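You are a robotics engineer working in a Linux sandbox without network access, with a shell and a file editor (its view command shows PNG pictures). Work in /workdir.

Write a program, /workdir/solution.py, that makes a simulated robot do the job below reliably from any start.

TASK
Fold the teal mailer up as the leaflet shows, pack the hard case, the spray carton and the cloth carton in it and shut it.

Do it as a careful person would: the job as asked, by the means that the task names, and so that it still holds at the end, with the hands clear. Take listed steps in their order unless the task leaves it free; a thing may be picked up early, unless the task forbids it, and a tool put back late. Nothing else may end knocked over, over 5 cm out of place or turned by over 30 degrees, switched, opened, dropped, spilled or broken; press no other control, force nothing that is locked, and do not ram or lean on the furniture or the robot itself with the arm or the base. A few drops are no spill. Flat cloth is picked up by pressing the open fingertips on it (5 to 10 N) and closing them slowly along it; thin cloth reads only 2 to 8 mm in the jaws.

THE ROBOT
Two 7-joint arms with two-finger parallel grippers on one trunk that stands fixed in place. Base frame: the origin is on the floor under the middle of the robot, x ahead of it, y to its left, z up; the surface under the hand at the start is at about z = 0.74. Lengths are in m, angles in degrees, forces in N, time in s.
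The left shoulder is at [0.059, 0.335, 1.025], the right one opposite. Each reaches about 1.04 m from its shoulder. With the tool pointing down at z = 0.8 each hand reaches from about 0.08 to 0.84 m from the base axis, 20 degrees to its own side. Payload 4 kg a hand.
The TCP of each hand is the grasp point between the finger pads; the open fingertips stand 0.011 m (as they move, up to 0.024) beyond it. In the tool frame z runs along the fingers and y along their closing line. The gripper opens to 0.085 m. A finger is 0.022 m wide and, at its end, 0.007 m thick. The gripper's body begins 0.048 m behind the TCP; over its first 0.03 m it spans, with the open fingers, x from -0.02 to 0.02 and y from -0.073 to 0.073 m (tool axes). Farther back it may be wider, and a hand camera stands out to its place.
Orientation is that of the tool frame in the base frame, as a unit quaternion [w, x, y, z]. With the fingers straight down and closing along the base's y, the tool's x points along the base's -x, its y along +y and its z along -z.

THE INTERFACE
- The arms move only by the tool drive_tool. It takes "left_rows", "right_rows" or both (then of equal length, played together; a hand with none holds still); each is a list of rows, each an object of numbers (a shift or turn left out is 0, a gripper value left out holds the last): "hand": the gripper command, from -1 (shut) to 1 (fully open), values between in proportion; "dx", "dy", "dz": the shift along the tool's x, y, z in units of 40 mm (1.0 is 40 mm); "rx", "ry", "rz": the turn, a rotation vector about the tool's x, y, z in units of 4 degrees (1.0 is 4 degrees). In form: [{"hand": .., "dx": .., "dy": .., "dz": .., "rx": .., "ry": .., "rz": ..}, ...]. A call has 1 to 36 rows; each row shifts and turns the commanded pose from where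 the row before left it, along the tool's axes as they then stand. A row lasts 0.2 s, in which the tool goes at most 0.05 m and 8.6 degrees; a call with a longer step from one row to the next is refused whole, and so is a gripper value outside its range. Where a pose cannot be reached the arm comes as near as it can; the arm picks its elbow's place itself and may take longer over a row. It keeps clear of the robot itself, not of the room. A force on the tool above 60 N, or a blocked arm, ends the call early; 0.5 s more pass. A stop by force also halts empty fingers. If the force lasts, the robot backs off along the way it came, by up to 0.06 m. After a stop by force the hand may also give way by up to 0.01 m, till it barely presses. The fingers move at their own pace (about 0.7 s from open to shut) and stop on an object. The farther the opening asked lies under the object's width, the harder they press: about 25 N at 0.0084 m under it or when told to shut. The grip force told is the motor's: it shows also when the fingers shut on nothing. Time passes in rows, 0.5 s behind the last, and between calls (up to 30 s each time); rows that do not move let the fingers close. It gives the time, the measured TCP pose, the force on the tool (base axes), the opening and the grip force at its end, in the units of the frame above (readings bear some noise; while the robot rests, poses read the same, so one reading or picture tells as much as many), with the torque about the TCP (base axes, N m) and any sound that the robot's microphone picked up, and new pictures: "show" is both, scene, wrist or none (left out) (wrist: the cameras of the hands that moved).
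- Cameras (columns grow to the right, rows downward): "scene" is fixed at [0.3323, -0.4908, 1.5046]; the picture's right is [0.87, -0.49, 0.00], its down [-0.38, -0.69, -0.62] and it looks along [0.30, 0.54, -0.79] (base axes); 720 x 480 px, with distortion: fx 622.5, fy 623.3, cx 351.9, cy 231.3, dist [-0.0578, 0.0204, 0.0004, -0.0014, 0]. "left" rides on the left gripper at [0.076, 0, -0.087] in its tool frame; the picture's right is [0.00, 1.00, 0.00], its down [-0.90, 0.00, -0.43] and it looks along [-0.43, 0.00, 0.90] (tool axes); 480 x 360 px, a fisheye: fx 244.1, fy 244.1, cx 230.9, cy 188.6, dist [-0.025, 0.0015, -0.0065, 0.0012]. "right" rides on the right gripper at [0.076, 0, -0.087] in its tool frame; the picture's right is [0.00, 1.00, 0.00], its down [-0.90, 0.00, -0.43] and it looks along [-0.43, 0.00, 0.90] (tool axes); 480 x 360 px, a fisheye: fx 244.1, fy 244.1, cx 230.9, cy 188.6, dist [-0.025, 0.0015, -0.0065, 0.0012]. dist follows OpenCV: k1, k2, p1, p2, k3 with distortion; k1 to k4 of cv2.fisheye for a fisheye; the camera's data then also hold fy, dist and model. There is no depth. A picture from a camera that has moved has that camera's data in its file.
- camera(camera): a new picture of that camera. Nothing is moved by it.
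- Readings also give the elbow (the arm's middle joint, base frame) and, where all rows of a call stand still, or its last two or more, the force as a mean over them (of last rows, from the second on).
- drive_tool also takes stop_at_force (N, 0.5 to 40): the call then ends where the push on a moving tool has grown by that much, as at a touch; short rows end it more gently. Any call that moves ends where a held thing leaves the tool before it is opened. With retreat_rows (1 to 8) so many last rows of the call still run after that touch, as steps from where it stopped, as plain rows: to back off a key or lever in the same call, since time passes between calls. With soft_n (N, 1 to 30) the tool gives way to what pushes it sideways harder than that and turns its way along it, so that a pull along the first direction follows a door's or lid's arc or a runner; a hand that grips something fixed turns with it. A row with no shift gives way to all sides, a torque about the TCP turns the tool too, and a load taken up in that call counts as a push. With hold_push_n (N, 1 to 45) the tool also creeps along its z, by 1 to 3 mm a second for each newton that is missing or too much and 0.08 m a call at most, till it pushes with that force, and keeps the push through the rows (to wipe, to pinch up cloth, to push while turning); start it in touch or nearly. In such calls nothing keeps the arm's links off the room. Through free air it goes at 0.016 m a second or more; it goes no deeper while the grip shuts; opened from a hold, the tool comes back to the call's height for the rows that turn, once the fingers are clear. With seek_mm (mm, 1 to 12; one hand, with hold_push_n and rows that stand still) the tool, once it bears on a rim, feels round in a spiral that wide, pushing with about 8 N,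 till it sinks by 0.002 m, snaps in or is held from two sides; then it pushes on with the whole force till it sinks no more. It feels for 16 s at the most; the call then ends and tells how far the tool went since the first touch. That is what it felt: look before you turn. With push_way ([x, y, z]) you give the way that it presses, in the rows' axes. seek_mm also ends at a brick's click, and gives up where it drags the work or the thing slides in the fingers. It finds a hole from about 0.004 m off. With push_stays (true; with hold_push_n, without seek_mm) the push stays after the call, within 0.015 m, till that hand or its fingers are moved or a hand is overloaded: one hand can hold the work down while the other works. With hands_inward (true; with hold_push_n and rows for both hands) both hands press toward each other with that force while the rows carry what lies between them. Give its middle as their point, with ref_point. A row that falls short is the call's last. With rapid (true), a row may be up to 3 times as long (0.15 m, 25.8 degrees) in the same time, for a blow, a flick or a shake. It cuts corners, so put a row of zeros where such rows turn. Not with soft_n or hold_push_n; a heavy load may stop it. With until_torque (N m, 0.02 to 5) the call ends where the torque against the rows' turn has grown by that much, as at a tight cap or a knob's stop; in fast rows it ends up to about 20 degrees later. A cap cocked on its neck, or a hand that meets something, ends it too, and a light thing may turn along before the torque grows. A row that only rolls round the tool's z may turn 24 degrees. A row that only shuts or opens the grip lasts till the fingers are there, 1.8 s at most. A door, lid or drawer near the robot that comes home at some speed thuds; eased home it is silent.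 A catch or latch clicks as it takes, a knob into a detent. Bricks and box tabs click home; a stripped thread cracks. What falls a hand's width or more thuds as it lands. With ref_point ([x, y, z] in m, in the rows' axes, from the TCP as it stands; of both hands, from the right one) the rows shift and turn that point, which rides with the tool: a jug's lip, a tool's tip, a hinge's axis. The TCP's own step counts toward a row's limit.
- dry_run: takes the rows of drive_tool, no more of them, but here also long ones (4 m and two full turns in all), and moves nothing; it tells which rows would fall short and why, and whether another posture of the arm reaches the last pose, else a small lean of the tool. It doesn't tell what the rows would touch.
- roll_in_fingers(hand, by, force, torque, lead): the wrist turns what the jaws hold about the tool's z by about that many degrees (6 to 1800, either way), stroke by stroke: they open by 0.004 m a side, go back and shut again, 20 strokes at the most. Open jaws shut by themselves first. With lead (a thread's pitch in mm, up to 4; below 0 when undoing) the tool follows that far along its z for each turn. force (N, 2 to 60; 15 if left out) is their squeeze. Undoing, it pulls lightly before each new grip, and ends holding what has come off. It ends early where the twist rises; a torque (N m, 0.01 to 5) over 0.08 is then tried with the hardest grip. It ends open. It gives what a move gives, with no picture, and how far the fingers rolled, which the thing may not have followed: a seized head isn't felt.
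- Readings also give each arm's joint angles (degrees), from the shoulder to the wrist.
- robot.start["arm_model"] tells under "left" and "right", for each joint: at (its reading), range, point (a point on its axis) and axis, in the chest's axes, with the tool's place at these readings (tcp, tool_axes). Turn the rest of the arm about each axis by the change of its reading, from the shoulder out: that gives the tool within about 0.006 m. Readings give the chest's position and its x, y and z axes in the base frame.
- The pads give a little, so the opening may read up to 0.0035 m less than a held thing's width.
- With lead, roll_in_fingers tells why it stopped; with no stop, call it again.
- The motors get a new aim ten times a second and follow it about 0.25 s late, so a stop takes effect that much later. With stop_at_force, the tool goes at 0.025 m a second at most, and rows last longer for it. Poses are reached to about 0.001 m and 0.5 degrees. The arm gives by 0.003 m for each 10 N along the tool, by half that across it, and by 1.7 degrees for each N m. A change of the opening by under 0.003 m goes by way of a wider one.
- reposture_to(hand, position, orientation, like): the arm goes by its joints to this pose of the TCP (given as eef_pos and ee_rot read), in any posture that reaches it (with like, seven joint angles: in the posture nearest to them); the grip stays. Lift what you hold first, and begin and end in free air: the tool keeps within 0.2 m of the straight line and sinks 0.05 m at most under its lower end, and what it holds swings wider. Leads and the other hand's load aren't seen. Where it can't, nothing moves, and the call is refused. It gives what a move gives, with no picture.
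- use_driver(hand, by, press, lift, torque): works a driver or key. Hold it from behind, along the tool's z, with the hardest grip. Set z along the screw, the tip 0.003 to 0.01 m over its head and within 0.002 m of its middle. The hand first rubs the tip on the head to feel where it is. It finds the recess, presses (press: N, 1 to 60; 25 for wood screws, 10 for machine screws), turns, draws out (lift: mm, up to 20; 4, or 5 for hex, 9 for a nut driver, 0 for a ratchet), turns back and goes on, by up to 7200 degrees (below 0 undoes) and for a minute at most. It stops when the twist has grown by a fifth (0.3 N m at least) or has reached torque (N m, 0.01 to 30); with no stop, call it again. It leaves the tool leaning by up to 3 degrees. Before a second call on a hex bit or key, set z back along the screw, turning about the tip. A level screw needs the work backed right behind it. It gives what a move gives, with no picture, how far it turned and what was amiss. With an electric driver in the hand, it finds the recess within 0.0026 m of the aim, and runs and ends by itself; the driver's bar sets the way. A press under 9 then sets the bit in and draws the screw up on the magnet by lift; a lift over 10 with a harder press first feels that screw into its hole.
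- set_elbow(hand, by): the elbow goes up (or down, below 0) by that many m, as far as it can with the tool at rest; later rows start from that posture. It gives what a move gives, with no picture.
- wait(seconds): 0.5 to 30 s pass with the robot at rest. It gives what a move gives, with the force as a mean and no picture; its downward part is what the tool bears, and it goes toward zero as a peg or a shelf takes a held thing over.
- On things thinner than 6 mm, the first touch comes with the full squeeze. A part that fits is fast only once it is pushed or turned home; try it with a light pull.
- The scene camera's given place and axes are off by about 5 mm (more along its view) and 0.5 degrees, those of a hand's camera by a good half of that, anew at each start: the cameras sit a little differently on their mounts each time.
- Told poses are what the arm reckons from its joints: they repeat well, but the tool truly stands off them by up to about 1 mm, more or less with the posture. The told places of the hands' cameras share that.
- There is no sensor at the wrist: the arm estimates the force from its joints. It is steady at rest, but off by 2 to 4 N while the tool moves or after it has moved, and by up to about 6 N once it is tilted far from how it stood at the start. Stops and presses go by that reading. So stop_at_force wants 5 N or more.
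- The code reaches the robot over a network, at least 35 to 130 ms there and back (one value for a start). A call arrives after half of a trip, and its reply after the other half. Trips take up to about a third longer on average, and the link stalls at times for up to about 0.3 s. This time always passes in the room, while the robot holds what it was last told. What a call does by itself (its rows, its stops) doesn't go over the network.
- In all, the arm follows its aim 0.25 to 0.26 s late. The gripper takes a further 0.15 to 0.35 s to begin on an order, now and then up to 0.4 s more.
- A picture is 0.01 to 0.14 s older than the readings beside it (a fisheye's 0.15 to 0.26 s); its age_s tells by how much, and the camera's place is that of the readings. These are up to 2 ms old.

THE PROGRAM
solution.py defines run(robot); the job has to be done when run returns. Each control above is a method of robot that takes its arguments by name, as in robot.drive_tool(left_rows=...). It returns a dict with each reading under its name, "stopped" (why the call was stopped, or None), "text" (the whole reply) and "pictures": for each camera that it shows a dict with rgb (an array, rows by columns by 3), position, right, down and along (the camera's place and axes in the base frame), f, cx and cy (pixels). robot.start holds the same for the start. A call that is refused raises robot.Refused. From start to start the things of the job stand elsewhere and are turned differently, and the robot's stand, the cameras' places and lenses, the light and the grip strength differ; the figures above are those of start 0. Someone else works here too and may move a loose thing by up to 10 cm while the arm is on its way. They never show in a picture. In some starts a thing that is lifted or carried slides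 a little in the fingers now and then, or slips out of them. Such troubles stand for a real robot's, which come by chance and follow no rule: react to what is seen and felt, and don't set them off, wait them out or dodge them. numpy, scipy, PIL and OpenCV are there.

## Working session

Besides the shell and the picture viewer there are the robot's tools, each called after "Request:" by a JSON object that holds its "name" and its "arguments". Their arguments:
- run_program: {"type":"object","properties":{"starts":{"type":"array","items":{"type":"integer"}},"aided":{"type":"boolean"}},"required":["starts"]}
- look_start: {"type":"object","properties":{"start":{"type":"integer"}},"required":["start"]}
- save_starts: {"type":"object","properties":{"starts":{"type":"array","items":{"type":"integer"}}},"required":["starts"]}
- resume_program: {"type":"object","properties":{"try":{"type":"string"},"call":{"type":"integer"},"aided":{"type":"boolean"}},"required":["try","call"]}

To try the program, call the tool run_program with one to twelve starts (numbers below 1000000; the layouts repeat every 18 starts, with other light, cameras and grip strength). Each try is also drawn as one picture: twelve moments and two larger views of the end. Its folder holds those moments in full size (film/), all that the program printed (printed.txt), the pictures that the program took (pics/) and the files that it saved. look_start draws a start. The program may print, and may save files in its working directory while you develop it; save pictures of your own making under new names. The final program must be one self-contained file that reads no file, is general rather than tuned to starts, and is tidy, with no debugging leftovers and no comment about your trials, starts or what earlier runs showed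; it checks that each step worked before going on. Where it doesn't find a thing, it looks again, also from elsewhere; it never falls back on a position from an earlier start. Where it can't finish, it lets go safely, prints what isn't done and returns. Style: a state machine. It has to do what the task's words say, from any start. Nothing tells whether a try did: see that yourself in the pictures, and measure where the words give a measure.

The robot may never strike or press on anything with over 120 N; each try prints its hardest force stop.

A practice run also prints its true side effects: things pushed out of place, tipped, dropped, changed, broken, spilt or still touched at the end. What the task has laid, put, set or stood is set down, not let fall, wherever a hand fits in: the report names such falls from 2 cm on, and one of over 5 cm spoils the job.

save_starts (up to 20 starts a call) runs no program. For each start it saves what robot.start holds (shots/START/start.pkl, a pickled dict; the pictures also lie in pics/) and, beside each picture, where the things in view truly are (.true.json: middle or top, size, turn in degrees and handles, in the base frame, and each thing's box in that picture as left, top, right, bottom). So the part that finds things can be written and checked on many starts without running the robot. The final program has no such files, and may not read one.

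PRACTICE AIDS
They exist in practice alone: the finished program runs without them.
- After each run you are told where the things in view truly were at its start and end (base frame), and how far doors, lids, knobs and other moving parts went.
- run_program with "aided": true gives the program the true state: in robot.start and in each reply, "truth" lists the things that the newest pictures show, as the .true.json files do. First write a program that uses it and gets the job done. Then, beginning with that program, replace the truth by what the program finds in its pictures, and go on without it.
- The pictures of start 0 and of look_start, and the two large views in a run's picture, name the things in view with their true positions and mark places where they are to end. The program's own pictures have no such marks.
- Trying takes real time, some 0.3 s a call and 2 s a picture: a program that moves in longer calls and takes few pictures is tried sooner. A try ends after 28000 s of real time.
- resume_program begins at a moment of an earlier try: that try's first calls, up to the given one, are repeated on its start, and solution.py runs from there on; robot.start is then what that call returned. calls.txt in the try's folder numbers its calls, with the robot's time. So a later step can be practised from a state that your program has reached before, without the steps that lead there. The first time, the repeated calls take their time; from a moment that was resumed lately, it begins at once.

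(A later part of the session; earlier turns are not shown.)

```bash
cd /workdir && cat src/p4_states.py
```

```text
# ---------------------------------------------------------------- the states

class Job(Packer):
    """Each state does its step, looks, and tells whether the step is done."""

    def survey(self, attempt):
        """Finds the table's edges and all the things, and how the cameras sit on the hands."""
        self.mounts = {hand: np.zeros(6) for hand in HANDS}
        views = self.overview((0, 40, -40)[attempt % 3])
        shape, quality = fit(views, find_blank(views), {"x": 20, "y": 20, "yaw": 5}, mounts=list(self.mounts.values()))
        self.shape.update(shape)
        self.edge = find_edge(views, np.arange(150, 550), np.arange(-400, 450, 5), 0) + 1.5
        left_edge = find_edge(views, self.edge + np.arange(10, 450, 5), np.arange(400, 700), 1)
        self.middle, self.arms.wall = left_edge - 439, left_edge + 20
        print("survey q%.2f E%g M%g" % (quality, self.edge, self.middle))  #D
        if quality < 0.7 or not self.spot_items(views):
            return False
        self.map_room(views)
        return True

    def align(self, attempt):
        """Sets aside what lies in the way and slides the blank, a quarter turn at a time, to the table's edge."""
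        if attempt:
            views = self.overview()
            self.shape.update(fit(views, find_blank(views), {"x": 20, "y": 20, "yaw": 5})[0])
            self.spot_items(views)
        area = self.work_area()
        for name in sorted(ITEMS, key=lambda name: -abs(self.items[name][1] - self.middle)):
            if (footprint(name, self.items[name]) & area).any():
                hand = "left" if self.items[name][1] > self.middle else "right"
                self.put(hand, self.pick(hand, name, self.parking(hand, name, area)), 45)
                self.release_item(hand)
        route = self.route()
        turned = np.abs(route[:, 2] - route[0, 2])
        stroke = route[turned <= turned[-1] / np.ceil(turned[-1] / 95 + 1e-6) + 2]
        if not self.slide(stroke) or len(stroke) < len(route):
            return False
        self.look()
        return np.all(np.abs(wrap(self.pose - route[-1])) < (6, 15, 2))

    def lift_back(self, attempt):
        if attempt and self.shape["back wall"] < 10 and not self.align(attempt):
            return False
        self.raise_back()
        self.look({"back wall": (0, 100)})
        return self.shape["back wall"] > 30

    def lift_front(self, attempt):
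        """Raises the front wall and takes the mailer by it away from the table's edge."""
        if self.shape["front wall"] < 25:
            self.raise_front()
            self.holder, self.shape["front wall"] = "right", 90.0
        else:
            self.grip_front("right")
        self.look()
        self.carry(min(485, self.edge + 190), self.middle - 85)
        self.release_front(53)
        self.look({"front wall": (0, 95)})
        return self.shape["front wall"] > 25

    def stand_back(self, attempt):
        self.set_back()
        self.shape.update({"left back ear": -44.0, "right back ear": -44.0})
        self.look({"back wall": (30, 120)})
        return self.shape["back wall"] > 78

    def hold(self, hand, x, y):
        """Has that hand hold the mailer by its front wall at this place."""
        if self.holder != hand or np.hypot(*(self.pose[:2] - (x, y))) > 12:
            if self.holder != hand:
                self.grip_front(hand)
            self.carry(x, y)
            self.look()

    def ears(self, attempt, hand):
        self.hold(OTHER[hand], 505, self.middle - 55 + 30 * SIDE[hand])
        sweeps = {hand + " back ear": (1, -70, 163), hand + " front ear": (-1, -20, 159)}
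        for name, (end, first, last) in sweeps.items():
            if self.shape[name] < 70:
                self.fold_flap(hand, end, 100, 28, 32, first, last)
                self.shape[name] = 90.0
        self.look(dict.fromkeys(sweeps, (-40, 100)))
        return all(self.shape[name] > 70 for name in sweeps)

    def side(self, attempt, hand):
        outer, top, inner = (hand + name for name in (" outer wall", " wall top", " inner wall"))
        self.hold(OTHER[hand], 505, self.middle - 65 + 40 * SIDE[hand])
        if self.shape[outer] < 20:
            self.raise_side(hand)
            self.look({outer: (0, 70)})
            if self.shape[outer] < 20:
                return False
        rolled = self.shape[top] + self.shape[inner] > 40
        self.square_back(hand, 91 if rolled else 89.5)
        self.look()  #D
        clicked = self.latch(hand, self.cradle_side(hand) if rolled else self.roll_side(hand))
        self.shape.update({outer: 90.0, top: 90.0, inner: 90.0} if clicked else {outer: 50.0, top: 50.0, inner: 50.0})
        self.look({outer: (20, 95)} if clicked else {outer: (20, 95), inner: (-50, 135)})
        return self.shape[outer] > 80 and self.shape[top] + self.shape[inner] > 150

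    def wing(self, attempt, hand):
        name = hand + " lid wing"
        self.hold(OTHER[hand], *((505, self.middle - 105) if hand == "left" else
                                 (max(455, self.edge + 75), min(0, self.middle - 55))))
        self.fold_flap(hand, 1, 92.2, 122, 36, -30, 167 + 3 * attempt)
        self.shape[name] = 93.0
        self.look({name: (0, 110)})
        return self.shape[name] > 85

    def tuck(self, attempt):
        self.hold("left", *self.pose[:2])
        self.crease_lid()
        self.release_front(90)
        self.shape.update({"lid": -29.0, "tuck flap": 63.0})
        self.look({"lid": (-50, 30), "tuck flap": (0, 90)})
        return self.shape["lid"] < -12 and self.shape["tuck flap"] > 35

    def pack(self, attempt, name):
        u, v, w = ITEMS[name].place
        in_box = self.packed(name) is not None
        if not in_box and not self.spot_items(self.views, [name]):
            if not self.spot_items(self.overview((0, 40, -40)[attempt % 3]), [name]):
                return False
        hand = "left" if self.items[name][1] > self.pose[1] else "right"
        frame = self.frame(hand)
        start = frame.local((*self.items[name][:2], TABLE))
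        # The way in leads round the box and over its front wall, past the lid's wings.
        way = [(220, start[1], 0), (220, -38, 0), (SIDE[hand] * u, -38, 0)][int(start[0] > 220):]
        via = [] if in_box else frame.point(way)
        aim = self.pick(hand, name, (*self.frame().point((u, v, 0))[:2], self.pose[2]), via, in_box)
        if self.put(hand, offset(aim, w * EZ), 85, *via) > 8:
            raise Setback("the %s does not go down into the box" % name)
        self.release_item(hand)
        self.look()
        found = self.packed(name)
        self.tell(name, found)  #D
        return found is not None

    def settle_case(self, attempt):
        """Gets the case to the back, to make room for the cartons, and to the middle, clear of the lid's wings."""
        found = self.packed(CASE)
        self.tell(CASE, found)  #D
        if found is None:
            raise Setback("the %s is not seen in the box" % CASE)
        if found[1] > 24 and abs(found[0]) < 5:
            return True
        self.steady("right")
        if found[1] > 24:
            self.centre_case("left", -found[0])
        else:
            self.push_back("left")
        self.unsteady("right")
        self.look()
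        return False

    def shut(self, attempt):
        self.steady("left")
        self.close_lid()
        self.square_front()
        self.arms.go("right", *self.lift_off("right", 100))
        self.shape.update({"lid": 90.0, "tuck flap": 90.0, "back wall": 90.0, "front wall": 90.0})
        self.arms.wait(5)
        self.look({"lid": (-40, 95)})
        return self.shape["lid"] > 80


# Each state's step and how often it may be tried, in their order.
STATES = {"finding the things": (Job.survey, 4),
          "laying the blank straight": (Job.align, 8),
          "creasing the back wall": (Job.lift_back, 3),
          "raising the front wall": (Job.lift_front, 4),
          "standing the back wall up": (Job.stand_back, 3),
          "folding the left ears in": (partial(Job.ears, hand="left"), 4),
          "folding the right ears in": (partial(Job.ears, hand="right"), 4),
          "locking the right side": (partial(Job.side, hand="right"), 6),
          "locking the left side": (partial(Job.side, hand="left"), 6),
          "folding the lid's left wing": (partial(Job.wing, hand="left"), 4),
          "folding the lid's right wing": (partial(Job.wing, hand="right"), 4),
          "folding the tuck flap": (Job.tuck, 3),
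          "packing the hard case": (partial(Job.pack, name=CASE), 6),
          "making room for the cartons": (Job.settle_case, 7),
          "packing the spray carton": (partial(Job.pack, name=SPRAY), 6),
          "packing the cloth carton": (partial(Job.pack, name=CLOTH), 6),
          "clearing the way for the lid's wings": (Job.settle_case, 5),
          "shutting the lid": (Job.shut, 4)}


def let_go(job):
    """Sets down what is carried, where it was picked up, and takes both hands up and clear."""
    arms = job.arms
    if arms.carrying:
        hand, origin = arms.carrying
        try:
            arms.go(hand, Aim(gap=origin.gap), PAUSE)
            if arms.measured(hand).gap > origin.gap + 3:
                job.put(hand, origin, 85)
                job.release_item(hand)
        finally:
            arms.carrying = None
    job.holder = None
    arms.move({hand: [Aim(gap=min(85.0, arms.measured(hand).gap + 15)), *job.lift_off(hand, 30), raised(hand, arms.aim[hand])._replace(gap=None)]
               for hand in HANDS})


def run(robot):
    job, states, attempts, upset = Job(robot), list(STATES), Counter(), False
    job, states = dev(robot, states)  #D
    while states:
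        step, limit = STATES[states[0]]
        attempts[states[0]] += 1
        if attempts[states[0]] > PATIENCE + 2 * states[0].startswith(("lay", "mak")): break  #D
        try:
            if upset or attempts[states[0]] > limit:
                let_go(job)
            if attempts[states[0]] > limit:
                break
            if upset and job.shape["back wall"] > 10:
                job.look({"back wall": (0, 120), "front wall": (0, 95)}, lost=True)
            upset = False
            print("== t%.0f" % job.arms.reply["t"], states[0])  #D
            if step(job, attempts[states[0]] - 1):
                states.pop(0)
        except (Setback, robot.Refused) as trouble:
            print("Trouble while %s: %s" % (states[0], trouble))
            job.note("trouble", "scene")  #D
            upset = True
            if attempts[states[0]] > limit + 1:
                break
    print("Not done: " + "; ".join(states) if states else "The mailer is folded, packed and shut.")
```

```bash
cd /workdir && sed -n 272,318p src/p3_moves.py && cat src/p1_model.py
```

```text
        arms.go("right", *path[:3], PAUSE, *path[3:])
        arms.go("right", self.front_grip("right", 53, 0.0, 3), PAUSE, PAUSE)
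        self.note("pinched", "right")  #D
        arms.go("left", hold[1]._replace(pace=SLOW), hold[0], left.aim((150, 60, 190), attitude(0)))
        self.check_grip("right")
        arms.go("right", *upright)

    def check_grip(self, hand):
        if not 1.5 < self.arms.measured(hand).gap < 7:
            raise Setback("the %s hand has no hold of the card" % hand)

    def grip_front(self, hand):
        """Pinches the front wall and holds it upright; the other hand lets go of it."""
        arms, frame, other = self.arms, self.frame(hand), self.holder
        angle = 90 if other else min(self.shape["front wall"], 90)
        grasp = self.front_grip(hand, angle, 0.0, CREEP)
        loose = self.front_grip(hand, min(angle, 81), np.interp(angle, [60, 85], [55, 35]))
        before = offset(loose, frame.axes @ [45, -10, 60] if other else -50 * loose.R[:, 2])
        upright = [self.front_grip(hand, step, 0.0) for step in span(angle, 90, 8)]
        arms.repose(hand, frame.aim((120, -95, 150), attitude(90 + 90 * SIDE[hand], 10), loose.gap), before, grasp, *upright)
        arms.go(hand, before, loose, PAUSE, grasp, *[PAUSE] * 4)
        self.check_grip(hand)
        if other:
            arms.go(other, arms.shifted(other, 6 * EZ), Aim(gap=35.0), *self.lift_off(other, 70),
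                    arms.shifted(other, frame.axes @ [-110, 0, 70], 0.0))
        arms.go(hand, *upright, PAUSE)
        self.holder, self.shape["front wall"] = hand, 90.0

    def release_front(self, angle):
        """Eases the front wall out to where it will rest, and lets go of it."""
        hand, self.holder, self.shape["front wall"] = self.holder, None, angle
        loose = self.front_grip(hand, angle, 40.0)
        self.arms.go(hand, *[self.front_grip(hand, step, 0.0) for step in span(90, angle, 8)], Aim(gap=40.0),
                     offset(loose, -50 * loose.R[:, 2], BRISK),
                     self.frame(hand).aim((170, -45, 190), attitude(90 + 90 * SIDE[hand], 15)))

    def carry(self, x, y):
        """Takes the held mailer to another place and pins it to the table there."""
        arms, hand = self.arms, self.holder
        held = self.frame().local(arms.aim[hand].p)
        self.shape.update(x=x, y=y, yaw=-90.0)
        grip = self.front_grip(hand, 90, 0.0)
        grip = grip._replace(p=np.r_[self.frame().point(held)[:2], grip.p[2]])
        arms.go(hand, Aim(np.r_[arms.aim[hand].p[:2], grip.p[2] + 15], pace=SLOW), offset(grip, 15 * EZ, BRISK))
        self.check_grip(hand)
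        arms.go(hand, grip, offset(grip, -6 * EZ, CREEP))



# ---------------------------------------------------------------- shapes

Panel = namedtuple("Panel", "parent hinge outward outline")


def make_panels():
    """The flat blank: each panel's parent, a point on its crease, the way it leaves it, and its outline."""
    def both(half):
        return half + [(-u, v) for u, v in reversed(half)]
    panels = {
        "floor": Panel(None, (0, 0), (0, 1), both([(103.2, -56.5), (103.2, 56.5)])),
        "front wall": Panel("floor", (0, -56.5), (0, -1),
                            both([(4, -109), (9, -113), (11, -119.2), (100, -119.2), (100, -56.5)])),
        "back wall": Panel("floor", (0, 56.5), (0, 1), both([(100, 56.5), (100, 119.5)])),
        "lid": Panel("back wall", (0, 119.5), (0, 1), both([(92.2, 119.5), (92.2, 229.1)])),
        "tuck flap": Panel("lid", (0, 229.1), (0, 1), both([(86.3, 229.1), (86.3, 267), (79.5, 280), (66, 285.4)]))}
    for hand, s in SIDE.items():
        for name, parent, outline in (
                ("front ear", "front wall", [(100, -117), (125, -116), (151.2, -101.5), (151.2, -60), (100, -60)]),
                ("back ear", "back wall", [(100, 60), (151.2, 60), (151.2, 101.5), (125, 116), (100, 117)]),
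                ("lid wing", "lid", [(92.2, 121), (106, 125.5), (120, 135.5), (135, 153), (144.7, 169),
                                     (144.7, 203), (92.2, 222)]),
                ("outer wall", "floor", [(103.2, -57.4), (166.2, -57.4), (166.2, 57.4), (103.2, 57.4)]),
                ("wall top", hand + " outer wall", [(166.2, -53.4), (173.2, -53.4), (173.2, 53.4), (166.2, 53.4)]),
                ("inner wall", hand + " wall top", [(173.2, -53.4), (233.3, -50.3), (233.3, 50.3), (173.2, 53.4)])):
            panels[hand + " " + name] = Panel(parent, (s * outline[0][0], 0), (s, 0),
                                              [(s * u, v) for u, v in outline][::s])
    return panels


def make_chart():
    """The flat blank at a pixel for each mm, with each panel's number on it and -1 beside it."""
    chart = np.full((600, 600), -1, np.int16)
    for i, panel in enumerate(PANELS.values()):
        cv2.fillPoly(chart, [np.round(np.add(panel.outline, 300)).astype(np.int32)], i)
    return chart


def panel_at(flat):
    u, v = np.clip(np.round(flat[..., :2] + 300), 0, 599).astype(int).T
    return CHART[v, u].T


def make_rim():
    """Points round all the panels: their panel's number, their flat place and the way out of the panel."""
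    rim = []
    for i, panel in enumerate(PANELS.values()):
        corners = np.c_[panel.outline, np.zeros(len(panel.outline))]
        for a, b in zip(corners, np.roll(corners, -1, 0)):
            count = int(np.linalg.norm(b - a) / 7) + 1
            rim += [(i, a + (b - a) * (k + 0.5) / count, np.cross(unit(b - a), EZ)) for k in range(count)]
    return map(np.array, zip(*rim))


PANELS = make_panels()
CHART = make_chart()
RIM_PANEL, RIM, RIM_OUT = make_rim()
RIM_CUT = panel_at(RIM + 4 * RIM_OUT) < 0
POSE = ("x", "y", "yaw")


def panel_places(shape):
    """The turns and shifts that take each panel's flat (u, v, 0) into the base frame.

    A shape maps x, y and yaw to the floor's pose, and each panel's name to the angle it is folded by.
    """
    places = {None: (turn(EZ, shape["yaw"]), np.array([shape["x"], shape["y"], TABLE + 1.5]))}
    for name, panel in PANELS.items():
        R, t = places[panel.parent]
        fold = turn([panel.outward[1], -panel.outward[0], 0], shape.get(name, 0.0))
        hinge = np.array([*panel.hinge, 0.0])
        places[name] = R @ fold, t + R @ (hinge - fold @ hinge)
    return [np.array(part) for part in zip(*(places[name] for name in PANELS))]


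def block(*ranges, count=2):
    """Points that fill a box."""
    return np.stack(np.meshgrid(*(np.linspace(*ends, count) for ends in ranges)), -1).reshape(-1, len(ranges))


def hand_parts(gap):
    """Convex parts of a hand in its tool frame: two fingers, their links, the palm, and last the wrist."""
    tip = fingertip(gap)
    finger = block((-12, 12), (gap / 2 - 1, gap / 2 + 16), (tip - 45, tip + 1))
    links = np.r_[block((-14, 14), (gap / 2 - 1, gap / 2 + 32), (tip - 55, tip - 44)),
                  block((-19, 19), (0, 66), (-70, -58))]
    return [finger, finger * [1, -1, 1], links, links * [1, -1, 1], block((-20, 20), (-38, 38), (-80, -47)),
            block((-56, 104), (-48, 48), (-330, -78), count=4)]


# Size; whether it is gripped end to end, and how deep; its place in the box and its underside's height when let go.
Item = namedtuple("Item", "size lengthwise depth place")
ITEMS = {"hard case": Item((155, 52, 34), False, 15, (0, 3, 6)),
         "spray carton": Item((85, 28, 22), False, 8, (37, -21, 18)),
         "cloth carton": Item((66, 38, 18), True, 7, (-43, -23, 17))}
CASE, SPRAY, CLOTH = ITEMS
MAILER = "mailer"
```

```bash
cd /workdir && cat src/p2_sight.py
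```

```text
# ---------------------------------------------------------------- sight

class View:
    """A picture from a hand's camera, in colours that make the table white."""

    def __init__(self, hand, picture, poses, mount):
        self.hand, self.lens, self.mount = hand, picture, mount
        self.centre = 1000 * np.array(picture["position"])
        self.axes = np.array([picture[key] for key in ("right", "down", "along")])
        rgb = cv2.GaussianBlur(np.asarray(picture["rgb"], np.float32), (0, 0), 0.7)
        clear = np.zeros(rgb.shape[:2], np.uint8)
        cv2.circle(clear, (int(picture["cx"]), int(picture["cy"])), int(0.97 * picture["f"]), 1, -1)
        for owner, pose in poses.items():
            for part in hand_parts(pose.gap)[:5 if owner == hand else 6]:
                points = pose.p + part @ pose.R.T
                points = points[(points - self.centre) @ self.axes[2] > 0]
                if len(points) > 2:
                    cv2.fillConvexPoly(clear, cv2.convexHull(self.pixels(points).astype(np.int32)), 0)
        self.clear = clear.astype(np.float32)
        grey = (clear > 0) & (np.ptp(rgb, axis=2) < 0.3 * rgb.max(2))
        grey &= rgb[..., 1] > 0.5 * np.percentile(rgb[grey, 1], 97)
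        rgb /= np.median(rgb[grey], axis=0)
        r, g, b = rgb.transpose(2, 0, 1)
        self.light, self.chroma = g.copy(), g - r
        self.tint = {MAILER: np.clip(5 * (np.minimum(g, b) - r) / (g + 0.08) - 0.7, 0, 1)}
        light, share = (cv2.blur(np.float32(grey * layer), (61, 61)) + 1e-3 for layer in (g, 1))
        self.bare = np.float32((np.ptp(rgb, axis=2) < 0.13) & (g > 0.75 * light / share) & grey)
        # Closing takes the print off the things.
        r, g, b = cv2.morphologyEx(rgb, cv2.MORPH_CLOSE, np.ones((5, 5))).transpose(2, 0, 1)
        self.tint[CASE] = np.clip(6 * np.minimum(r - g, 2 * (g - b)) / (r + 0.08) - 1, 0, 1)
        self.tint[CLOTH] = np.clip(6 * (r - g - 3 * np.maximum(g - b, 0)) / (r + 0.08), 0, 1)
        white = np.minimum(r, b) * (1 - self.tint[CLOTH] ** 2)
        self.tint[SPRAY] = np.clip(5 * (white * share / light - 0.95), 0, 1)
        self.tint_in_box = {**self.tint, SPRAY: np.clip(2.5 * (white - 0.25), 0, 1)}

    def pixels(self, points):
        local = (points - self.centre) @ self.axes.T - self.mount[:3]
        local = local + np.cross(local, np.radians(self.mount[3:]))
        aside = np.linalg.norm(local[..., :2], axis=-1, keepdims=True) + 1e-9
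        angle = np.minimum(np.arctan2(aside, local[..., 2:]), 1.6)
        angle = angle * np.polyval([*self.lens["dist"][::-1], 1], angle ** 2)
        return local[..., :2] / aside * angle * [self.lens["f"], self.lens["fy"]] + [self.lens["cx"], self.lens["cy"]]

    def sample(self, layer, pixels):
        """The layer's values at a grid of pixels; NaN where the view is not clear."""
        pixels = pixels.astype(np.float32)
        clear = cv2.remap(self.clear, pixels, None, cv2.INTER_LINEAR)
        return np.where(clear > 0.99, cv2.remap(layer, pixels, None, cv2.INTER_LINEAR), np.nan)

    def rim(self, places, out=0.0):
        """The panels' rim points, on the faces that are turned to this camera."""
        R, t = (part[RIM_PANEL] for part in places)
        points = np.einsum("nij,nj->ni", R, RIM + out * RIM_OUT) + t
        return points + 1.5 * R[:, :, 2] * np.sign(((self.centre - points) * R[:, :, 2]).sum(1))[:, None]

    def silhouette(self, places):
        pixels, mask = np.round(8 * self.pixels(self.rim(places))).astype(np.int32), np.zeros_like(self.clear)
        for i in range(len(PANELS)):
            cv2.fillPoly(mask, [pixels[RIM_PANEL == i]], 1, shift=3)
        return mask

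    def outline(self, places):
        """The rim points at which the teal should be seen to end: their numbers, pixels and outward normals."""
        points, (R, t) = self.rim(places), places
        pixels, ray = self.pixels(points), self.centre - points
        along = self.pixels(points + np.einsum("nij,nj->ni", R[RIM_PANEL], np.cross(EZ, RIM_OUT))) - pixels
        normal = unit(along[:, ::-1] * [1, -1] + 1e-9)
        normal *= np.sign(((self.pixels(self.rim(places, 1.0)) - pixels) * normal).sum(1))[:, None]
        mask = cv2.morphologyEx(self.silhouette(places), cv2.MORPH_CLOSE, np.ones((5, 5)))
        ladder = self.sample(mask, pixels[:, None] + np.array([-3, 3, 6])[:, None] * normal[:, None])
        outermost = (ladder[:, 0] > 0.9) & (ladder[:, 1:].sum(1) < 0.1)
        start, way = (points - t[:, None]) @ R, ray @ R
        share = -start[..., 2] / (way[..., 2] + 1e-9)
        hit = panel_at(start + share[..., None] * way) == np.arange(len(R))[:, None]
        shown = ~(hit & (share > 0.015) & (share < 1)).any(0)
        # Against other panels, a rim shows only by its brown cut edge; one just inside another would be mistaken for it.
        facing = (np.einsum("nij,nj->ni", R[RIM_PANEL], RIM_OUT) * ray).sum(1) / (ray ** 2).sum(1)
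        brown = shown & RIM_CUT & (facing * self.lens["f"] > 0.6)
        crowded = (cdist(pixels - 1.5 * normal, pixels[brown]) < 4) & (cdist(points, points[brown]) > 12)
        index = np.flatnonzero(shown & ~crowded.any(1) & (outermost | brown & (ladder.sum(1) > 2.9)))
        return index, pixels[index], normal[index]

    def edges(self, places, reach):
        """Seeks where the teal ends near each point of the outline. Returns their numbers, normals and found pixels."""
        index, pixels, normal = self.outline(places)
        if not len(index):
            return index, normal, pixels
        steps = np.arange(-reach - 1, reach + 1.1, 0.5)
        grid = pixels[:, None] + steps[:, None] * normal[:, None]
        chroma, teal = self.sample(self.chroma, grid), self.sample(self.tint[MAILER], grid - 1.5 * normal[:, None])
        fall = np.nan_to_num(chroma[:, :-4] - chroma[:, 4:])
        before, peak, after = fall[:, :-2], fall[:, 1:-1], fall[:, 2:]
        shifts = steps[3:-3] + 0.25 * (before - after) / np.minimum(before + after - 2 * peak, -1e-6)
        ends = ((peak >= np.maximum(before, after)) & (teal[:, 1:-5] > 0.4)
                & (peak > 0.015 + 0.2 * chroma[:, 1:-5])
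                & (self.sample(self.tint[MAILER], grid + 1.5 * normal[:, None])[:, 3:-3] < 0.7))
        shifts = np.where(ends, shifts, 1000)
        found = pixels + np.take_along_axis(shifts, np.abs(shifts).argmin(1)[:, None], 1) * normal
        clear = np.isfinite(chroma[:, np.abs(steps) < 4]).all(1)
        return index[clear], normal[clear], found[clear]


def plan_view(views, layer, xs, ys, height):
    """The views' mean of a layer on a level grid at this height over the table, and where any of them sees it."""
    grid = np.stack(np.meshgrid(xs, ys, [TABLE + height], indexing="ij"), -1)[:, :, 0]
    values = np.array([view.sample(layer(view), view.pixels(grid)) for view in views])
    weights = np.isfinite(values) * [unit(view.centre - grid)[..., 2] ** 6 for view in views]
    total = weights.sum(0)
    return ((np.nan_to_num(values) * weights).sum(0) / (total + 1e-12)).astype(np.float32), total > 0


def find_edge(views, xs, ys, axis):
    """Where along that axis of the grid a straight edge of the table runs across it."""
    light, seen = plan_view(views, lambda view: view.light, xs, ys, 0)
    slope = ndimage.gaussian_filter1d(np.where(seen, light, np.nan), 2, axis, order=1)
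    strength = np.abs(np.ma.median(np.ma.masked_invalid(slope), 1 - axis)) * (np.isfinite(slope).sum(1 - axis) > 25)
    return float((xs, ys)[axis][strength.argmax()])


def find_blank(views):
    """The flat blank's rough pose."""
    xs, ys = np.arange(-100, 1150, 6), np.arange(-650, 800, 6)
    teal, seen = plan_view(views, lambda view: view.tint[MAILER], xs, ys, 3)
    grid = np.stack(np.meshgrid(*[np.arange(-300, 301, 6)] * 2, [0], indexing="ij"), -1)[:, :, 0]
    found = []
    for yaw in range(-180, 180, 4):
        stencil = (panel_at(grid @ turn(EZ, yaw)) >= 0).astype(np.float32)
        _, score, _, (j, i) = cv2.minMaxLoc(cv2.matchTemplate((2 * teal - 1) * seen, stencil, cv2.TM_CCORR))
        found.append((score / stencil.sum(), xs[i + 50], ys[j + 50], yaw))
    score, *pose = max(found)
    if score < 0.4:
        raise Setback("the mailer is not in sight")
    return dict(zip(POSE, map(float, pose)))


def search(views, shape, ranges):
    """Tries each of these entries of the shape over its range in turn, for the best cover of the teal seen."""
    def misfit(trial):
        places = panel_places(trial)
        return sum((view.silhouette(places) * view.clear * (0.4 - view.tint[MAILER])).sum() for view in views)
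    for key, values in ranges:
        guess = shape.get(key, 0.0)
        shape = min(({**shape, key: float(value)} for value in (guess, *values)),
                    key=lambda trial: misfit(trial) + 0.3 * abs(trial[key] - guess))
    return shape


def fit(views, shape, doubts, reaches=(20, 12, 7, 4, 3), mounts=()):
    """Refines the shape's entries named in doubts (and these camera mounts) on the edges seen.

    Returns the shape and the share of its edges that are seen where it has them.
    """
    keys, guess, mounted = list(doubts), dict(shape), np.array(mounts)
    doubt = np.array([*doubts.values(), *[3, 3, 3, 0.4, 0.4, 0.4] * len(mounts)], float)

    def places_at(change):
        shape.update({key: guess.get(key, 0.0) + by for key, by in zip(keys, change)})
        for i, mount in enumerate(mounts):
            mount[:] = mounted[i] + change[len(keys) + 6 * i:][:6]
        return panel_places(shape)

    def misses(change):
        places = places_at(change)
        return np.concatenate([((view.pixels(view.rim(places)[index]) - found) * normal).sum(1)
                               for view, (index, normal, found) in zip(views, edges)])
    shape, change = dict(shape), np.zeros(len(doubt))
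    for reach in reaches:
        edges = [view.edges(places_at(change), reach) for view in views]
        first = misses(change)
        slopes = np.array([misses(change + nudge) - first for nudge in 0.01 * np.eye(len(doubt))]).T / 0.01
        step = np.zeros(len(doubt))
        for width in reach / np.array([2, 3, 4, 5, 5]):
            weighted = slopes.T * 0.25 / (1 + ((first + slopes @ step) / width) ** 2) ** 2
            step = -np.linalg.solve(weighted @ slopes + np.diag(doubt ** -2), weighted @ first + change / doubt ** 2)
        change += step
    last = np.abs(misses(change))
    return shape, (last < 1.2).sum() / (len(last) + 10)


def find_shape(views, shape, sought, lost):
    """The mailer's shape near this one, and how well it fits. The sought folds may be anywhere in their ranges."""
    ranges = {"back wall": shape["back wall"] + np.array([-12, 13]), **sought}
    ranges = [(name, np.arange(*ends, 3 if name == "back wall" else 5)) for name, ends in ranges.items()]
    doubts = {"x": 6, "y": 6, "yaw": 2, "back wall": 6, "front wall": 5, "lid": 3, "tuck flap": 2,
              **dict.fromkeys(sought, 8)}
    found = fit(views, search(views, shape, 2 * ranges), doubts)
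    if found[1] < 0.65 or lost:
        anywhere = [(key, shape[key] + np.linspace(-far, far, 25)) for key, far in zip(POSE, (120, 120, 36))]
        found = max(found, fit(views, search(views, shape, 3 * (anywhere + ranges)), doubts), key=lambda it: it[1])
    return found


def match_item(views, name, in_box, xs, ys, yaws):
    """The best place on this grid for the thing's top face: how clearly it stands out, x, y and yaw."""
    size, pitch = ITEMS[name].size, xs[1] - xs[0]
    half = int((np.hypot(*size[:2]) / 2 + 10) / pitch)
    wide = [axis[0] + pitch * np.arange(-half, len(axis) + half) for axis in (xs, ys)]
    tint, seen = plan_view(views, lambda view: (view.tint_in_box if in_box else view.tint)[name], *wide,
                           3 * in_box + size[2] * (0.7 if name == CASE else 1))
    tint = tint[tuple(ndimage.distance_transform_edt(~seen, return_distances=False, return_indices=True))]
    grid = pitch * np.stack(np.meshgrid(*[np.arange(-half, half + 1)] * 2, [0], indexing="ij"), -1)[:, :, 0]
    found = []
    for yaw in yaws:
        flat = (grid @ turn(EZ, yaw))[..., :2]

        def mean(middle, extent):
            stencil = np.clip((np.divide(extent, 2) - np.abs(flat - middle)) / pitch + 0.5, 0, 1).prod(-1)
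            return cv2.matchTemplate(tint, (stencil / stencil.sum()).astype(np.float32), cv2.TM_CCORR)
        sides = [mean((s * (size[0] / 2 + 4), 0), (8, size[1])) for s in (-1, 1)]
        sides += [mean((0, s * (size[1] / 2 + 4)), (size[0], 8)) for s in (-1, 1)]
        _, score, _, (j, i) = cv2.minMaxLoc((np.clip(mean(0, size[:2]) - np.array(sides), 0, None).prod(0)) ** 0.25)
        found.append((score, float(xs[i]), float(ys[j]), float(yaw)))
    return max(found)


def find_item(views, name, x_range, y_range, in_box=False):
    """The thing's x, y and yaw, if it is seen within these ranges."""
    score, x, y, yaw = match_item(views, name, in_box, np.arange(*x_range, 3), np.arange(*y_range, 3), range(0, 180, 8))
    near = np.arange(-7.0, 8.0)
    find_item.score = score  #D
    return np.array(match_item(views, name, in_box, x + near, y + near, yaw + near)[1:]) if score > 0.36 else None
```

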